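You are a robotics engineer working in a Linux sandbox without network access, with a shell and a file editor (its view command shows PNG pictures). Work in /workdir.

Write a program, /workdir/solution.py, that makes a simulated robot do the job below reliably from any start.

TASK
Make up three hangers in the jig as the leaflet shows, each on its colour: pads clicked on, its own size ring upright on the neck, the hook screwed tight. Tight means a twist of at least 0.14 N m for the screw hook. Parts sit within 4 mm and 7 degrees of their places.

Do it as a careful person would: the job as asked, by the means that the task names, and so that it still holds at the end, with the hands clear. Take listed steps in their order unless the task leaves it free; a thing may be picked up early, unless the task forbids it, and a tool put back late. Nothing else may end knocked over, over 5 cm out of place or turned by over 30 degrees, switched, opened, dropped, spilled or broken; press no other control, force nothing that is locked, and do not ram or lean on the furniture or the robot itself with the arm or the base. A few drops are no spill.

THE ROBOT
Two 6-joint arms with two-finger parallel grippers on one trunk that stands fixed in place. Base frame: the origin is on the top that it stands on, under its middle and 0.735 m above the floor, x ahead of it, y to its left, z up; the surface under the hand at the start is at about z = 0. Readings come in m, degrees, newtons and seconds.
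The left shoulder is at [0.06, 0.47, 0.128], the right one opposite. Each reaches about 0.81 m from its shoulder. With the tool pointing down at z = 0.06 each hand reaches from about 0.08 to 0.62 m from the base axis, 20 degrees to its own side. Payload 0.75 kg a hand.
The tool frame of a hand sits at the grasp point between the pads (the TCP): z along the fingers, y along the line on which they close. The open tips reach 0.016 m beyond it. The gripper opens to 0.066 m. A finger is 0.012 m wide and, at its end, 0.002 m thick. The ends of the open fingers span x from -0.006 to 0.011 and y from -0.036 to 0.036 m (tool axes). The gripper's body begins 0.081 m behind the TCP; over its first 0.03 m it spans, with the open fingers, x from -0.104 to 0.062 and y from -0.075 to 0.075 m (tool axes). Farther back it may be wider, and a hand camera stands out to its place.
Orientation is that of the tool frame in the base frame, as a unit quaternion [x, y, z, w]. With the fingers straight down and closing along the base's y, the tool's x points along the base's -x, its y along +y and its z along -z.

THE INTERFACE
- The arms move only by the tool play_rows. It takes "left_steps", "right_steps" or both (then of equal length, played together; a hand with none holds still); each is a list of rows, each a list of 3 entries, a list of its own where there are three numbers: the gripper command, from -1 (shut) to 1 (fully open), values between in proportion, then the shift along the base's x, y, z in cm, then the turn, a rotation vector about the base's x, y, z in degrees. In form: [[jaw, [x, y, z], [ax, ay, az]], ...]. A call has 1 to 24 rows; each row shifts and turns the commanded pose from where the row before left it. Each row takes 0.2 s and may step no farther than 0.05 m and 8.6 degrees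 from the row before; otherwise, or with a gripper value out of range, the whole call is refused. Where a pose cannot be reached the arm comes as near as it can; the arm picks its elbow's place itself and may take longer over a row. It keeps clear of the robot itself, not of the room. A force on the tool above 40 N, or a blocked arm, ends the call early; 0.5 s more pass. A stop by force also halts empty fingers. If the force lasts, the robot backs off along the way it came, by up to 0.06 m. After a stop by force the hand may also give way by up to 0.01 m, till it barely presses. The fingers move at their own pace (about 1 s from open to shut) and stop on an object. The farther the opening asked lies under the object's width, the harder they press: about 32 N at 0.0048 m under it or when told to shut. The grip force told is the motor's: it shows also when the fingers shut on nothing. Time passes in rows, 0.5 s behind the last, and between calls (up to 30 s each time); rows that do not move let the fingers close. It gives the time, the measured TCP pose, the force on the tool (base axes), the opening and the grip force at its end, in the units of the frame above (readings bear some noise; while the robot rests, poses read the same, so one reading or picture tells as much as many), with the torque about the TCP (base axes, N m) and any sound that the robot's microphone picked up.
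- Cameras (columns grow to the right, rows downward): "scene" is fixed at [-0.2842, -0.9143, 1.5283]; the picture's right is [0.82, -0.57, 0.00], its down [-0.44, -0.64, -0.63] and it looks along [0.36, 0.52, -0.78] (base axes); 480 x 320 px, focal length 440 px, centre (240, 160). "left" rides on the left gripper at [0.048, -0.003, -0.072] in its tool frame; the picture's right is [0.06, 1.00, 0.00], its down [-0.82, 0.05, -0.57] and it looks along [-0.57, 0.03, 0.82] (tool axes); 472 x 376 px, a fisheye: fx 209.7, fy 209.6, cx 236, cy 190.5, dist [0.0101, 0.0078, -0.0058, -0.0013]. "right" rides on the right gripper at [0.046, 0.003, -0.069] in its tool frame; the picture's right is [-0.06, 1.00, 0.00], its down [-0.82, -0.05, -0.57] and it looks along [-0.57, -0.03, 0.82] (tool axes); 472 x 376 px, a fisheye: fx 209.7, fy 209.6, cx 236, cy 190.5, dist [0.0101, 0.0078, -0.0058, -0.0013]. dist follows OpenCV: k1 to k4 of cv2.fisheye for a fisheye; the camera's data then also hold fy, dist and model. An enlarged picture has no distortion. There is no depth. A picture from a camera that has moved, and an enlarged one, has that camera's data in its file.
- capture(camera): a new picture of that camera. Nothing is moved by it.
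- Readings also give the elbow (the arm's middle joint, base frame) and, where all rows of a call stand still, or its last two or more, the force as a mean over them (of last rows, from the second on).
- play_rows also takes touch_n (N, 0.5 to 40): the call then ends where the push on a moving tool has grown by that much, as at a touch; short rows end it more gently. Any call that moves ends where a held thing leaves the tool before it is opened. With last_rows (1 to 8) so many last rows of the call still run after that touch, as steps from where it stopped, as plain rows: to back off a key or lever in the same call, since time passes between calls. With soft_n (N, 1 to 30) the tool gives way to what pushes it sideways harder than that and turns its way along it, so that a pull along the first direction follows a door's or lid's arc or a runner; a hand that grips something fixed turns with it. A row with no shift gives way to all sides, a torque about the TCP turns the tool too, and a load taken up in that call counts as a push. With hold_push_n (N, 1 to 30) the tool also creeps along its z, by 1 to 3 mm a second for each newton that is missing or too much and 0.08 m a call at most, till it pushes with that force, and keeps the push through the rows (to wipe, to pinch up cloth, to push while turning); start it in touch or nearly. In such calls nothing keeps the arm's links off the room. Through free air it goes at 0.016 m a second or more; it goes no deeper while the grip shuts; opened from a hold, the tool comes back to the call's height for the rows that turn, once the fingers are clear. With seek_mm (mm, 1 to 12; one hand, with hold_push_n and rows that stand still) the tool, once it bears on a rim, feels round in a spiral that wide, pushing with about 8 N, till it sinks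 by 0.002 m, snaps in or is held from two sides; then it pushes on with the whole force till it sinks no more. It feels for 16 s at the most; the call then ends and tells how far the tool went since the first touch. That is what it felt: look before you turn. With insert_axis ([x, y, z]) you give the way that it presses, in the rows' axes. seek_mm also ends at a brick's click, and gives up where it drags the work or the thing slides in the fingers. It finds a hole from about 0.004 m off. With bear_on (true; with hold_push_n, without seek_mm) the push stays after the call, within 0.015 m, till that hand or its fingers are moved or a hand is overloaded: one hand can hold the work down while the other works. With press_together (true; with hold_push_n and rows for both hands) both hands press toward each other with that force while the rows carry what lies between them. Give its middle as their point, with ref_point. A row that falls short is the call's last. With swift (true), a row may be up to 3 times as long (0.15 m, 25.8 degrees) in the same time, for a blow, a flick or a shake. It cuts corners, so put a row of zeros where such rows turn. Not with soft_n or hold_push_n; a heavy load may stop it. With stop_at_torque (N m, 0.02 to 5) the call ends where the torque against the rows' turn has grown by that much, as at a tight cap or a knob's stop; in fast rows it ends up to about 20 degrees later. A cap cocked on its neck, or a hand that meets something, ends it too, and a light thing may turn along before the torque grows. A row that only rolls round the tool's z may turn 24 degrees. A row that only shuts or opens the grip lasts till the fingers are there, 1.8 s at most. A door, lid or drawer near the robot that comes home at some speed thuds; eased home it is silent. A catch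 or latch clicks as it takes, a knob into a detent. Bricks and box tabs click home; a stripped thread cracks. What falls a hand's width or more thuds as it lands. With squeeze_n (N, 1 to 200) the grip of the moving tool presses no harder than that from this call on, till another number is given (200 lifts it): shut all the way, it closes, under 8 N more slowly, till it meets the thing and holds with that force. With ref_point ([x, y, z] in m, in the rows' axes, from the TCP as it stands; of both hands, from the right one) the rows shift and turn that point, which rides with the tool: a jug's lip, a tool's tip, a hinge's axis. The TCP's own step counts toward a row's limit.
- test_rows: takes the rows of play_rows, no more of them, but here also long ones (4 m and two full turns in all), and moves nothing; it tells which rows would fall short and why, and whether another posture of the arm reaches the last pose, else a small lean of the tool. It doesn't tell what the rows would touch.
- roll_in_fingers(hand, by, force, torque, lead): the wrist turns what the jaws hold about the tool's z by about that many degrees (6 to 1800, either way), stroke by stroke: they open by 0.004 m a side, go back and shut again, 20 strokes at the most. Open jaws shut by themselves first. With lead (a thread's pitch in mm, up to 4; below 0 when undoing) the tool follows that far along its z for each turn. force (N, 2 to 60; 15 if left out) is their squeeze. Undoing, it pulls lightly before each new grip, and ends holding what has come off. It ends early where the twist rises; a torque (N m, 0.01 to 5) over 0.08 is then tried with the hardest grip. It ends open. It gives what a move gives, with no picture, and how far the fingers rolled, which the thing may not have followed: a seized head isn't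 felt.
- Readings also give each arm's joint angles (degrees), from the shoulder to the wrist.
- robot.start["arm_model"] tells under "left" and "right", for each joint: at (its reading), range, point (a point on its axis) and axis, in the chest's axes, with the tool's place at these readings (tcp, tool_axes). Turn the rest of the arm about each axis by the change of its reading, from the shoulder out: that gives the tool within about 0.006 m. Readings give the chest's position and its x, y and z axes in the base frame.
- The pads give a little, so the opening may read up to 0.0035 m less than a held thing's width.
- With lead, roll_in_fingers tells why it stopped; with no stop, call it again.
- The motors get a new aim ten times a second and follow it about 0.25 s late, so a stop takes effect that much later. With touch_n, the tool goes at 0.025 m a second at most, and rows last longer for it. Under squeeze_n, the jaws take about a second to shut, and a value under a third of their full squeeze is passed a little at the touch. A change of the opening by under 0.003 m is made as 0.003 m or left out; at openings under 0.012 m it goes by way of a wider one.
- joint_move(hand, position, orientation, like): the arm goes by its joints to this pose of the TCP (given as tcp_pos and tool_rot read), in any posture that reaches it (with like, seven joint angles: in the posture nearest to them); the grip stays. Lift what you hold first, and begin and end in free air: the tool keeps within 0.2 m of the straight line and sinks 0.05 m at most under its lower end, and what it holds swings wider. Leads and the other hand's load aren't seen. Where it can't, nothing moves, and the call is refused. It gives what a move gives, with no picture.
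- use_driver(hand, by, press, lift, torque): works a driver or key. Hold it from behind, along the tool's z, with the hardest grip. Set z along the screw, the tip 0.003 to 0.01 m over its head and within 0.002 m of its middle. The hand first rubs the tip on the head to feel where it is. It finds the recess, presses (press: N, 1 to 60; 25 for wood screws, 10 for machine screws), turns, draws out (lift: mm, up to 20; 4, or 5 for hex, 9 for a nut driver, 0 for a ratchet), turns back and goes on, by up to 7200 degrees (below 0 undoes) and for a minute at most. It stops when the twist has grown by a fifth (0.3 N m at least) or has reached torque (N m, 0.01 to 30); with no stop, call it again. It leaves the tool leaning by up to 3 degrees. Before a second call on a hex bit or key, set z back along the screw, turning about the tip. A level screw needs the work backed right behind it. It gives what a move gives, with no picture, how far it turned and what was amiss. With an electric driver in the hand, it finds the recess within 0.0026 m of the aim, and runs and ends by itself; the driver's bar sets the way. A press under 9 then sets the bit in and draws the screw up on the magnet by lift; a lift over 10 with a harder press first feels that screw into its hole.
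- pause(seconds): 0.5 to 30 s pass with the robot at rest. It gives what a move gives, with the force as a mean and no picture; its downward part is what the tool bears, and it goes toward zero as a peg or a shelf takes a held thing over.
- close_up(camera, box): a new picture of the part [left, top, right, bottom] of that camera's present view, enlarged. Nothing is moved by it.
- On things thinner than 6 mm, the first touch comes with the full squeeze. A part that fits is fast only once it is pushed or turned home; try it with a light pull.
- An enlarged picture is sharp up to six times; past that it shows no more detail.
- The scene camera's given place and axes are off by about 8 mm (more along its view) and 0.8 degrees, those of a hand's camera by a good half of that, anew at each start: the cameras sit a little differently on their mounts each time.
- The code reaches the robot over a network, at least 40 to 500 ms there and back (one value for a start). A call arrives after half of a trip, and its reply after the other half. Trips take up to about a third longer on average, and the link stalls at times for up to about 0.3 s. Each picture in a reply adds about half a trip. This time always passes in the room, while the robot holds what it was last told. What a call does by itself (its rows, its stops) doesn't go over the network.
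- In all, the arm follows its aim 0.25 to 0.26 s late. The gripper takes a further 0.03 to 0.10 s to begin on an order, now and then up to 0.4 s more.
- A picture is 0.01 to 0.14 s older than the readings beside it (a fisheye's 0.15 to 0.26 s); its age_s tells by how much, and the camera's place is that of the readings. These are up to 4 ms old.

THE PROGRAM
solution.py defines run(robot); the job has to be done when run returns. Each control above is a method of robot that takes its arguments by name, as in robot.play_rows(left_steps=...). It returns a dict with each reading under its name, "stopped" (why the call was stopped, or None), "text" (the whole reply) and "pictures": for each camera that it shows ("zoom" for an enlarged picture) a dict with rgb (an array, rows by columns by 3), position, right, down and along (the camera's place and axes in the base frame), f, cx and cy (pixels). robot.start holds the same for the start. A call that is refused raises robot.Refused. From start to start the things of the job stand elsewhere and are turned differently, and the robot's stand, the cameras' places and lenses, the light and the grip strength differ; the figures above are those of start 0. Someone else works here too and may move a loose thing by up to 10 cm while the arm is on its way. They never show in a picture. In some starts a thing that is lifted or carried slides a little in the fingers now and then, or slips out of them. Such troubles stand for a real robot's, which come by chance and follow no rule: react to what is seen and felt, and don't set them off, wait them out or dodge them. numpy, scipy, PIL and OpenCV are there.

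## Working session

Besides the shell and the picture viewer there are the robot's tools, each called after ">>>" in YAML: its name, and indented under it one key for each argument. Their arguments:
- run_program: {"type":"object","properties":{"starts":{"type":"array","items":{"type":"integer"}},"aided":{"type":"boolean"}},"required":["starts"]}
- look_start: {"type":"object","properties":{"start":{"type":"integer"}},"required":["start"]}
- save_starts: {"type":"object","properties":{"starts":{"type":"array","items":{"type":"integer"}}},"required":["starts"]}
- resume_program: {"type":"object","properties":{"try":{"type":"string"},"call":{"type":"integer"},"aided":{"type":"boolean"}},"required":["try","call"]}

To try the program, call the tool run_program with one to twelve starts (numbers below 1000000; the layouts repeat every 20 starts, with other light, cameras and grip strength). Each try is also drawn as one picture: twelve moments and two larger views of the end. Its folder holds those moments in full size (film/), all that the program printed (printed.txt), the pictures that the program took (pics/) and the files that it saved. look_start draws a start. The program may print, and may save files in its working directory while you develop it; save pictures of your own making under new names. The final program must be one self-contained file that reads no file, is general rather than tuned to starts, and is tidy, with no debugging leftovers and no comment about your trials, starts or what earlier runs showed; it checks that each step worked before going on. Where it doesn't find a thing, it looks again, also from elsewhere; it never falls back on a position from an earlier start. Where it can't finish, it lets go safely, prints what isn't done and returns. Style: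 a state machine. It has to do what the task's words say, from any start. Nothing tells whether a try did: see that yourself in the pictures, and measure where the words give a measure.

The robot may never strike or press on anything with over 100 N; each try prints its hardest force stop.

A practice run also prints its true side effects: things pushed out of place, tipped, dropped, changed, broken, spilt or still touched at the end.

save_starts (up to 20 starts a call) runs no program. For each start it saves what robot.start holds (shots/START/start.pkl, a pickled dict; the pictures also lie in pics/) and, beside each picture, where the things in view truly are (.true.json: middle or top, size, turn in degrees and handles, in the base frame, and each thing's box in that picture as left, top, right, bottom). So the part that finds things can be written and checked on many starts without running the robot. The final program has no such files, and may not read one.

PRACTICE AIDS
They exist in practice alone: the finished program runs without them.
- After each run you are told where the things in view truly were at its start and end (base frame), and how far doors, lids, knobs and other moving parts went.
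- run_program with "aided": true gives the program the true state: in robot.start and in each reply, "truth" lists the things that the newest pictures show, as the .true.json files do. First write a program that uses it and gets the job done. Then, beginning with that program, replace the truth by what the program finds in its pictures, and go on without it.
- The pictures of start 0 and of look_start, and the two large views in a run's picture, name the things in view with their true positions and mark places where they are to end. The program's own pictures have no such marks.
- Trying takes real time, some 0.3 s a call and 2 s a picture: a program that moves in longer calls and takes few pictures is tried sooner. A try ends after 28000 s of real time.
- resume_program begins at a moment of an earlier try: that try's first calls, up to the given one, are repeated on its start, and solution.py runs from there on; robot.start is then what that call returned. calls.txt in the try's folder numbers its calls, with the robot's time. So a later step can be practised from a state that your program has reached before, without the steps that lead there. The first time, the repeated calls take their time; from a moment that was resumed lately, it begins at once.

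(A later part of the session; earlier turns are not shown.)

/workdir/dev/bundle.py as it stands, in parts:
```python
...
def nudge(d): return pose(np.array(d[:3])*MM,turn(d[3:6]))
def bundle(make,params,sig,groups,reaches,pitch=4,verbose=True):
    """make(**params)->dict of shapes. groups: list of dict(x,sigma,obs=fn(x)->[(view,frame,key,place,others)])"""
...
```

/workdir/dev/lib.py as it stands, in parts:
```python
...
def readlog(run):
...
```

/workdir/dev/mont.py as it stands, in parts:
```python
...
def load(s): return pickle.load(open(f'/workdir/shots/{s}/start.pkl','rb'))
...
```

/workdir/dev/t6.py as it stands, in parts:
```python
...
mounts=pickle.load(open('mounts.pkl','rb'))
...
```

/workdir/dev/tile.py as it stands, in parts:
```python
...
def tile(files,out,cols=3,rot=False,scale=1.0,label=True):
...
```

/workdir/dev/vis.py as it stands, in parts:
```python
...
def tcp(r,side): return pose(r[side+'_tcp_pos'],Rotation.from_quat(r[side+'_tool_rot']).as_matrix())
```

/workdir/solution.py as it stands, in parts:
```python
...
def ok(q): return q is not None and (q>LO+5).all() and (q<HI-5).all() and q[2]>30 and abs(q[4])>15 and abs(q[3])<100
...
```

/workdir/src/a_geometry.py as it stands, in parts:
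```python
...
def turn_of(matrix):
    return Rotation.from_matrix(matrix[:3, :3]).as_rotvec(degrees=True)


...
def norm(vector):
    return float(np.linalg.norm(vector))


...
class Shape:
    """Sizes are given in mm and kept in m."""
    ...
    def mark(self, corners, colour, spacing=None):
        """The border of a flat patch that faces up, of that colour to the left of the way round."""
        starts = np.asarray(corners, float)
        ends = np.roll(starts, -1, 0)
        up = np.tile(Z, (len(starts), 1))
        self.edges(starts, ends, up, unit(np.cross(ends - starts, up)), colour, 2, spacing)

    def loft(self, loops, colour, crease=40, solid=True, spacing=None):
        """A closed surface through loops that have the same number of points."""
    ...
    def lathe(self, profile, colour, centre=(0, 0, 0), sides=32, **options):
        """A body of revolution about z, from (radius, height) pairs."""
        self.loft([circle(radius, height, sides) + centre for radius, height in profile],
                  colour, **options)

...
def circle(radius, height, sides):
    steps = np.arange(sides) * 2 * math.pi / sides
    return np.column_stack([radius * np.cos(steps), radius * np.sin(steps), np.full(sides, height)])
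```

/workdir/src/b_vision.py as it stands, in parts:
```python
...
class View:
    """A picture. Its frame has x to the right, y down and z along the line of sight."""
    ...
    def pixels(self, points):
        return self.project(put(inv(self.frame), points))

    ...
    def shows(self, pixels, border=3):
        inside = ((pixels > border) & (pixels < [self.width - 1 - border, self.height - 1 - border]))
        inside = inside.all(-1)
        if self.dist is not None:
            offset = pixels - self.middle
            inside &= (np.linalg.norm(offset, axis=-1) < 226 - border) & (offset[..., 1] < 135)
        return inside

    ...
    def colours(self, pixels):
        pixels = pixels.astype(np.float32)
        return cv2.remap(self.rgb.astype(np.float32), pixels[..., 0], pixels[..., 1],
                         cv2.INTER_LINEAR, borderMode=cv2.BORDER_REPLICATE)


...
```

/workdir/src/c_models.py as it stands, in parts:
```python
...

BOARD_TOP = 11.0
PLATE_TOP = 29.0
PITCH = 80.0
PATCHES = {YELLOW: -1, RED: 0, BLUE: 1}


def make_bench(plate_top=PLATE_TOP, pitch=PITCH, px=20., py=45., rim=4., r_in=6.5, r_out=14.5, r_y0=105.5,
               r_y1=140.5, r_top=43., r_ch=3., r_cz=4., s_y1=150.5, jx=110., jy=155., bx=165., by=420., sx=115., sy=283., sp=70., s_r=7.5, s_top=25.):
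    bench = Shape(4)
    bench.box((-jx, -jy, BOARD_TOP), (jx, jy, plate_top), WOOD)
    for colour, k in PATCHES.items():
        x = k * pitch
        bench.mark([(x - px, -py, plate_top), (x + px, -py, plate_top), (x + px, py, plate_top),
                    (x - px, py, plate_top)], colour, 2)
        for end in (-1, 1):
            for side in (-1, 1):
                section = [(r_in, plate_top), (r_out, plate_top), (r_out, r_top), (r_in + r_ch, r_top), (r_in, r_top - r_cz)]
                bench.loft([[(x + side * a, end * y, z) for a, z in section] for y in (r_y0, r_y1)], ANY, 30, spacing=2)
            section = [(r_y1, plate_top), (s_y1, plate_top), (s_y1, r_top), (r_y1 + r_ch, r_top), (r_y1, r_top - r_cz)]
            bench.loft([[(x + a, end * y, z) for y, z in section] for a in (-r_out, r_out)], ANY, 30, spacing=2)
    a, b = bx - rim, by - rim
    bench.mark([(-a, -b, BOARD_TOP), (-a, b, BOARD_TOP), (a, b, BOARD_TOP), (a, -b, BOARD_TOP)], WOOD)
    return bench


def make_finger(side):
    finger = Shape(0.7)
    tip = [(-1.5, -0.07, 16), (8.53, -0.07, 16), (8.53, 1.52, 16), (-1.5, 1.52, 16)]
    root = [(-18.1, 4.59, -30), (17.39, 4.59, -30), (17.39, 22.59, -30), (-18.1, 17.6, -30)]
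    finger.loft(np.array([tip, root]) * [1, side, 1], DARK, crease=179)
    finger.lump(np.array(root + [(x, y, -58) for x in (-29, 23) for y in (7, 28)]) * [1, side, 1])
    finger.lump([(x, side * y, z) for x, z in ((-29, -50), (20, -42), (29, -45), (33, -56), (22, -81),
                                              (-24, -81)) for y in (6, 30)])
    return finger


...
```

```bash
cd /workdir; cat dev/t5.py dev/t6.py; python3 - <<'E'
import sys; sys.path.insert(0,'dev')
from vis import *
l=readlog((8,0)); print({k:(v if k!='rgb' else v.shape) for k,v in l[0][2]['pictures']['left'].items()})
m=pickle.load(open('dev/mounts.pkl','rb'))
for (s,side),M in m.items():
    r=readlog((8,s))[0][2]; M0=inv(tcp(r,side))@View(r['pictures'][side]).frame
    print(s,side,M0[:3,3]*1e3,M[:3,3]*1e3,turn_of(inv(M0)@M),r['pictures'][side]['f'])
E
```

```text
from bundle import *
data=pickle.load(open('fing.pkl','rb'))
def make(xa,xb,t0,y0,xA,xB,t1,y1,tb):
    out={}
    for s in (-1,1):
        f=Shape(0.7)
        f.loft([[(xa,s*y0,16),(xb,s*y0,16),(xb,s*(y0+t0),16),(xa,s*(y0+t0),16)],[(xA,s*y1,-30),(xB,s*y1,-30),(xB,s*(y1+t1),-30),(xA,s*(y1+tb),-30)]],DARK,crease=179)
        out[s]=f
    return out
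P=dict(xa=-2.,xb=8.,t0=1.5,y0=0.,xA=-19.,xB=17.5,t1=13.,y1=4.5,tb=13.)
groups=[]
for k,vs in data.items():
    for v in vs: v.rs=2 if v.zoom else 1
    m=vs[0].mount
    def obs(x,vs=vs,m=m):
        fr=pose(x[:3]*MM)@m@spin(x[3:])
        return [(v,fr,s,pose((0,s*v.w/2,0)),[]) for v in vs for s in (-1,1)]
    groups.append(dict(x=np.zeros(6),sigma=np.array([3,3,3,.4,.4,.4]),obs=obs,only=lambda p:p[:,2]>-0.0285,key=k))
sig={k:3 for k in P}; sig['tb']=.01
P=bundle(make,P,{k:.01 for k in P},groups,[25,15],verbose=False)
P=bundle(make,P,sig,groups,[10,6,4,3,2,2])
for g in groups: print(g['key'],g['x'],round(g['share'],2))
print(np.mean([g['x'] for g in groups],0))
S=make(**P); ims=[]
for v,fr,key,pl,_ in groups[4]['obs'](groups[4]['x'])[::2]:
    v.frame=fr; ims.append(draw(v,[(S[s],pose((0,s*v.w/2,0))) for s in (-1,1)],1))
tile([ims[i] for i in (0,1,6,7)],'/workdir/view/t.png',4)
pickle.dump({g['key']:g['obs'](g['x'])[0][1] for g in groups},open('mounts.pkl','wb'))
from bundle import *
import itertools
mounts=pickle.load(open('mounts.pkl','rb'))
JY={0:.09,1:.04,7:-.01,9:.09,15:-.01,19:.09}
B=make_bench(); allv=[]
for s in JY:
    J=pose((0.37,JY[s],0)); vs=logviews((8,s))
    for side in ('left','right'):
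        v0=[v for v in vs if v.side==side][0]; rep=inv(tcp(v0.reading,side))@v0.frame
        last=np.eye(4); sh=[]
        for v in vs:
            if v.side!=side or v.tag!='survey': continue
            v.read=v.frame@inv(rep); v.mount=mounts[(s,side)]; v.J=J; v.start=s
            v.screens=[(f,inv(v.mount)@p,1.5*MM) for f,p in fingers_at(v.reading[side+'_grip_width'])]
            best=None
            for G in (last,np.eye(4),spin([3,0,0]),spin([-3,0,0]),spin([0,3,0]),spin([0,-3,0]),spin([0,0,4]),spin([0,0,-4])):
                T=v.read@G; v.frame=T@v.mount
                f=Fit([v],[(B,inv(T)@J)],T,np.array([.008]*3+[4]*3),[25,12,5,3])
                if best is None or f.share>best[0]: best=(f.share,inv(f.motion)@T,f.count)
                if best[0]>0.75: break
            v.share,v.true,v.count=best; v.frame=v.true@v.mount; sh.append(v.share)
            if v.share>.6: last=inv(v.read)@v.true; allv.append(v)
        print(s,side,np.sort(sh)[[0,1,2,18,-1]])
pickle.dump(allv,open('survey.pkl','wb'))
import inspect
P={k:p.default for k,p in inspect.signature(make_bench).parameters.items()}
groups=[dict(x=np.zeros(6),sigma=np.array([5,5,5,2,2,2.]),obs=lambda x,v=v,fr=v.frame:[(v,fr@nudge(x),'b',v.J,[])]) for v in allv[::4]]
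sig={k:2 for k in P if k not in('pitch','sx','sy','sp','s_r','s_top')}
P=bundle(lambda **k:{'b':make_bench(**k)},P,sig,groups,[3,3,2,2])
{'position': array([0.23, 0.06, 0.34]), 'right': array([-0.05,  1.  ,  0.02]), 'down': array([0.82, 0.03, 0.57]), 'along': array([ 0.57,  0.04, -0.82]), 'f': 209.7, 'cx': 236.0, 'cy': 190.5, 'fy': 209.6, 'dist': array([ 0.01,  0.01, -0.01, -0.  ]), 'model': 'fisheye', 'age_s': 0.248, 'rgb': (376, 472, 3)}
0 left [ 47.44  -3.67 -71.78] [ 51.47  -3.06 -67.59] [-0.16 -0.14 -0.42] 209.7
0 right [ 45.66   2.78 -68.88] [ 53.53   2.24 -80.96] [ 0.36 -0.3   0.12] 209.7
1 left [ 48.3   -3.04 -71.58] [ 46.14  -6.94 -74.47] [-0.31  0.66  0.33] 209.7
1 right [ 47.76   2.53 -70.94] [ 42.77   1.03 -74.49] [0.36 0.17 0.41] 209.7
7 left [ 47.82  -2.38 -71.85] [ 43.62  -4.58 -68.24] [-0.16  0.04  0.21] 209.7
7 right [ 47.55   2.63 -70.96] [ 46.82   1.84 -69.62] [ 0.28 -0.44  0.11] 209.7
9 left [ 46.36  -2.91 -71.67] [ 43.73  -1.37 -65.33] [-0.62 -0.15  0.31] 209.7
9 right [ 47.54   3.12 -70.76] [ 51.58   3.56 -65.59] [-0.2  -0.31 -0.  ] 209.7
15 left [ 48.01  -2.58 -71.75] [ 44.18  -4.6  -64.55] [ 0.1  -0.03 -0.49] 209.7
15 right [ 47.69   2.52 -70.96] [ 47.53   1.99 -67.98] [-0.09 -0.3   0.29] 209.7
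19 left [ 46.71  -2.21 -71.97] [ 53.05  -1.45 -73.49] [ 0.32 -0.42  0.49] 209.7
19 right [ 47.46   2.74 -70.76] [ 44.58   5.53 -70.24] [ 0.12  0.19 -0.05] 209.7
```

```bash
cd /workdir/dev; cat > t12.py <<'E'
from bundle import *
allv=pickle.load(open('survey.pkl','rb'))
ims=[]
for s in (0,7,15):
    vs=[v for v in allv if v.start==s and v.share>.75]
    for v in vs: v.frame=v.true@v.mount
    # views that look most towards +x
    vs.sort(key=lambda v:-v.frame[0,2]); 
    for v in vs[:2]:
        im=cv2.resize(np.clip(v.rgb[...,::-1]*1.3,0,255).astype(np.uint8),None,fx=1.3,fy=1.3)
        jy=v.J[1,3]
        for (x0,z0,x1,z1) in [(0.60,0,0.70,0.30)]:
            P=np.array([[x0,-0.2,z0],[x0,0.2,z0],[x1,0.2,z1],[x1,-0.2,z1],[x0,-0.2,z0]])+[0,0.05,0]
            Q=np.vstack([np.linspace(a,b,30) for a,b in zip(P,P[1:])])
            for p in v.pixels(Q): cv2.circle(im,tuple((p*1.3).astype(int)),1,(0,255,0),-1)
        ims.append(im)
tile(ims,'../view/t.png',3,scale=0.8)
E
python3 t12.py
```

```text
(no output)
```

View /workdir/view/t.png

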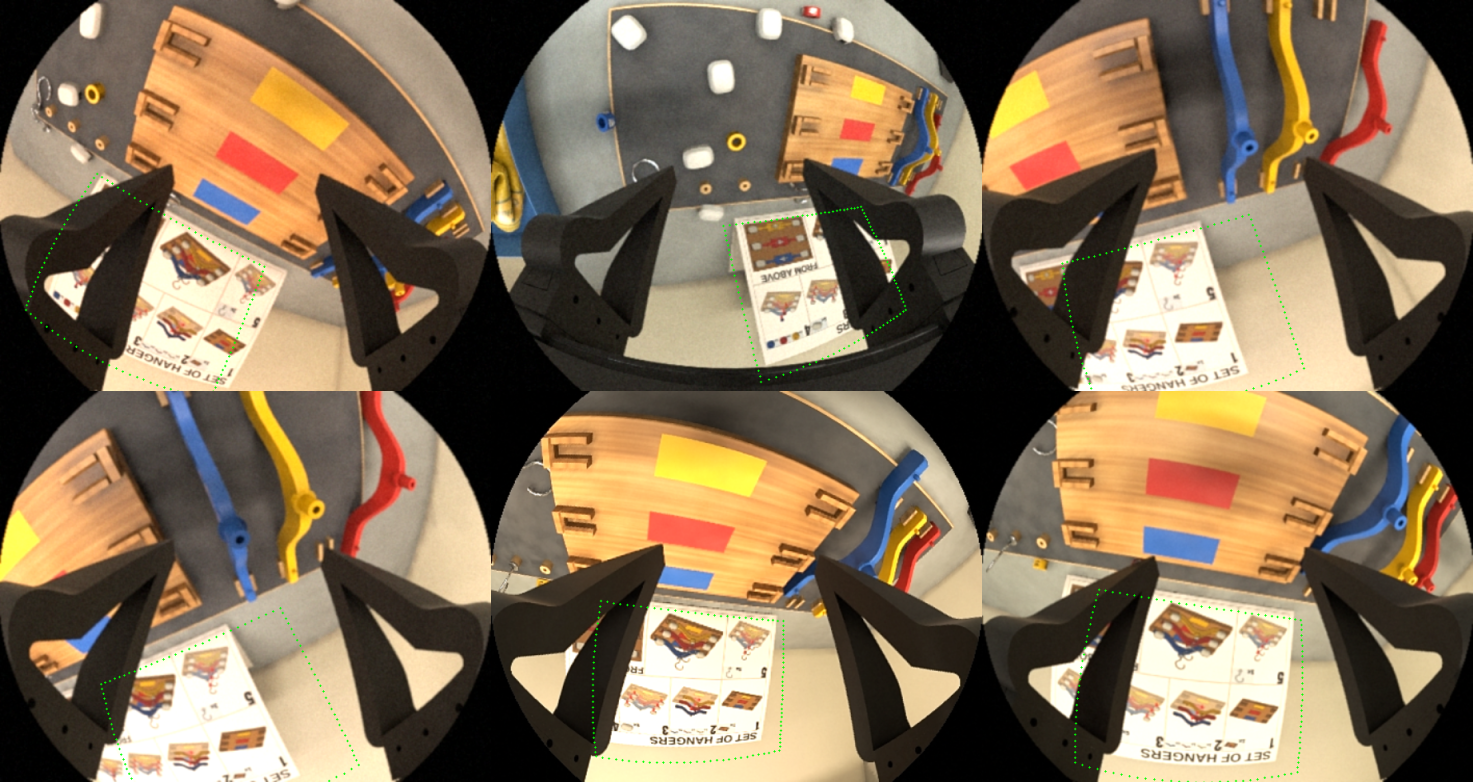

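```bash
cd /workdir/dev; cat > t12.py <<'E'
from bundle import *
allv=pickle.load(open('survey.pkl','rb'))
for v in allv: v.frame=v.true@v.mount
def make(x0,z0,x1,z1,ya,yb):
    s=Shape(4); s.loft([[(x0+d,ya,z0),(x0+d,yb,z0),(x1+d,yb,z1),(x1+d,ya,z1)] for d in (0,0.5)],BRIGHT); return {'l':s}
for st in (0,7,15,1):
    vs=[v for v in allv if v.start==st and v.share>.75 and v.frame[0,2]>0.3 and abs(v.frame[0,3])<1]
    groups=[dict(x=np.zeros(6),sigma=np.full(6,.01),obs=lambda x,v=v,fr=v.frame:[(v,fr@nudge(x),'l',v.J,[])]) for v in vs]
    P=dict(x0=230.,z0=5.,x1=330.,z1=300.,ya=-200.,yb=200.)
    P=bundle(make,P,{k:20 for k in P},groups,[20,14,8,4,3],verbose=False); print(st,{k:round(float(v),1) for k,v in P.items()},np.mean([g['share'] for g in groups]))
ims=[]
for st,(xa,xb,ya,yb),z in ((0,(60,180,-400,-160),25),(7,(60,180,-400,-160),25),(0,(-170,170,170,390),21)):
    u,w=np.meshgrid(np.arange(ya,yb,.4),np.arange(xa,xb,.4)); P=np.stack([w,u,0*u+z],-1)*MM; acc=[]
    for v in allv:
        if v.start!=st or v.share<.75 or abs(v.frame[0,3])>1: continue
        Q=put(v.J,P); px=v.pixels(Q); ok=v.shows(px)&(np.linalg.norm(Q-v.frame[:3,3],axis=2)<0.42)&(px[...,1]<165)
        acc.append(np.where(ok[...,None],v.colours(px),np.nan))
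    im=np.clip(np.nan_to_num(np.nanmedian(acc,0))[...,::-1]*1.5,0,255).astype(np.uint8).copy()
    for a in range(ya,yb,20): cv2.line(im,(int((a-ya)/.4),0),(int((a-ya)/.4),12),(0,255,0)); cv2.putText(im,str(a),(int((a-ya)/.4)-10,24),0,.35,(0,255,0))
    for a in range(xa,xb,20): cv2.line(im,(0,int((a-xa)/.4)),(12,int((a-xa)/.4)),(0,255,0)); cv2.putText(im,str(a),(14,int((a-xa)/.4)+4),0,.35,(0,255,0))
    ims.append(im)
o=np.zeros((850,1150,3),np.uint8); o[:300,:600]=ims[0]; o[300:600,:600]=ims[1]; o[:,600:]=ims[2]; cv2.imwrite('../view/t.png',o)
E
python3 t12.py 2>&1 | grep -v Warn
```

```text
0 {'x0': 203.4, 'z0': 4.2, 'x1': 359.2, 'z1': 282.1, 'ya': -221.0, 'yb': 201.4} 0.9185678550942711
7 {'x0': 199.6, 'z0': 5.1, 'x1': 346.4, 'z1': 267.5, 'ya': -254.2, 'yb': 165.8} 0.983768172782042
15 {'x0': 197.2, 'z0': 5.1, 'x1': 345.2, 'z1': 268.6, 'ya': -199.4, 'yb': 221.6} 0.9981484817550391
1 {'x0': 196.2, 'z0': 5.0, 'x1': 341.5, 'z1': 267.1, 'ya': -206.8, 'yb': 214.2} 0.9452776672527463
```

View /workdir/view/t.png

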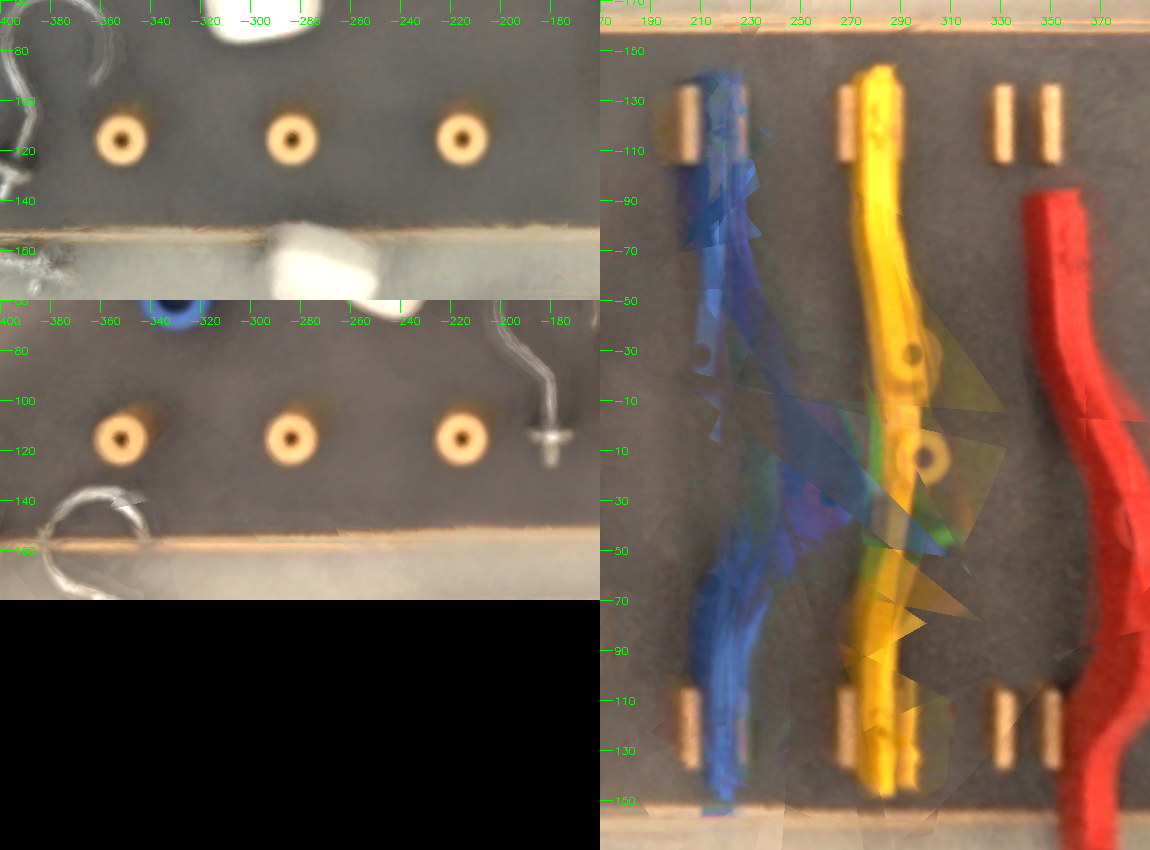

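```bash
cd /workdir && python3 - <<'E'
import re
s=open('src/c_models.py').read()
a=s.index('BOARD_TOP = '); b=s.index('def make_finger')
new='''BOARD_TOP = 11.0
PLATE_TOP = 31.0
PITCH = 80.0
PATCHES = {YELLOW: -1, RED: 0, BLUE: 1}


def make_bench(sx=115., sy=283., sp=68., s_r=10., s_top=25., k_y=215., k_p=62., k_in=6.5, k_out=13., k_x0=105., k_x1=135., k_top=21., a=160.3, b=415.7):
    """The jig on its board, with the hook sockets and the hanger rack; the jig's middle is the origin."""
    bench = Shape(4)
    bench.box((-109.5, -154.5, BOARD_TOP), (109.5, 154.5, PLATE_TOP), WOOD)
    rail = [(0, PLATE_TOP), (8.4, PLATE_TOP), (8.4, 43), (2.5, 43), (0, 39.1)]
    stop = [(0, PLATE_TOP), (11, PLATE_TOP), (11, 43), (2.5, 43), (0, 39.1)]
    for colour, k in PATCHES.items():
        x = k * PITCH
        bench.mark([(x + dx, y, PLATE_TOP) for dx, y in ((-20, -45), (20, -45), (20, 45), (-20, 45))], colour, 2)
        bench.lathe([(s_r, BOARD_TOP), (s_r, s_top)], WOOD, (sx, k * sp - sy, 0), 24)
        for end in (-1, 1):
            bench.loft([[(x + dx, end * (140.9 + dy), z) for dy, z in stop] for dx in (-14.85, 14.85)],
                       ANY, 30, spacing=2)
            for side in (-1, 1):
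                bench.loft([[(x + side * (6.45 + dx), end * y, z) for dx, z in rail] for y in (105, 140.9)],
                           ANY, 30, spacing=2)
                y = k_y + (k + 1) * k_p
                bench.box((end * k_x0, y + side * k_in, BOARD_TOP), (end * k_x1, y + side * k_out, k_top), WOOD)
    bench.mark([(-a, -b, BOARD_TOP), (-a, b, BOARD_TOP), (a, b, BOARD_TOP), (a, -b, BOARD_TOP)], WOOD)
    return bench


'''
open('src/c_models.py','w').write(s[:a]+new+s[b:])
E
cd dev; cat > t13.py <<'E'
from bundle import *
import inspect
allv=[v for v in pickle.load(open('survey.pkl','rb')) if v.share>.7 and np.abs(v.true[:3,:3]@v.true[:3,:3].T-np.eye(3)).max()<1e-4]
print(len(allv))
for v in allv: v.frame=v.true@v.mount
P={k:p.default for k,p in inspect.signature(make_bench).parameters.items()}
groups=[dict(x=np.zeros(6),sigma=np.array([3,3,3,1,1,1.]),obs=lambda x,v=v,fr=v.frame:[(v,fr@nudge(x),'b',v.J,[])]) for v in allv[::3]]
P=bundle(lambda **k:{'b':make_bench(**k)},P,{k:2 for k in P},groups,[3,3,2,2],pitch=3)
a=pickle.load(open('survey.pkl','rb')); print([float('%.1g'%np.abs(v.true[:3,:3]@v.true[:3,:3].T-np.eye(3)).max()) for v in a[:36]])
E
python3 t13.py
```

```text
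368
reach 3 n 121730 share 0.83 rms 0.49
reach 3 n 121269 share 0.84 rms 0.49
reach 2 n 121297 share 0.83 rms 0.49
reach 2 n 121324 share 0.84 rms 0.49
sx=115.40(0.08), sy=283.28(0.08), sp=68.06(0.08), s_r=9.30(0.04), s_top=24.67(0.13), k_y=215.35(0.05), k_p=62.30(0.05), k_in=6.66(0.05), k_out=12.50(0.04), k_x0=105.57(0.07), k_x1=134.90(0.10), k_top=22.05(0.09), a=160.12(0.03), b=415.52(0.09)
[2e-15, 9e-15, 3e-14, 1e-13, 3e-13, 9e-13, 3e-12, 8e-12, 3e-11, 7e-11, 2e-10, 6e-10, 2e-09, 6e-09, 2e-08, 5e-08, 2e-07, 5e-07, 1e-06, 5e-06, 1e-05, 4e-05, 0.0001, 0.0003, 0.001, 0.003, 0.01, 0.03, 0.09, 0.3, 4e-15, 1e-14, 5e-14, 1e-13, 4e-13, 1e-12]
```

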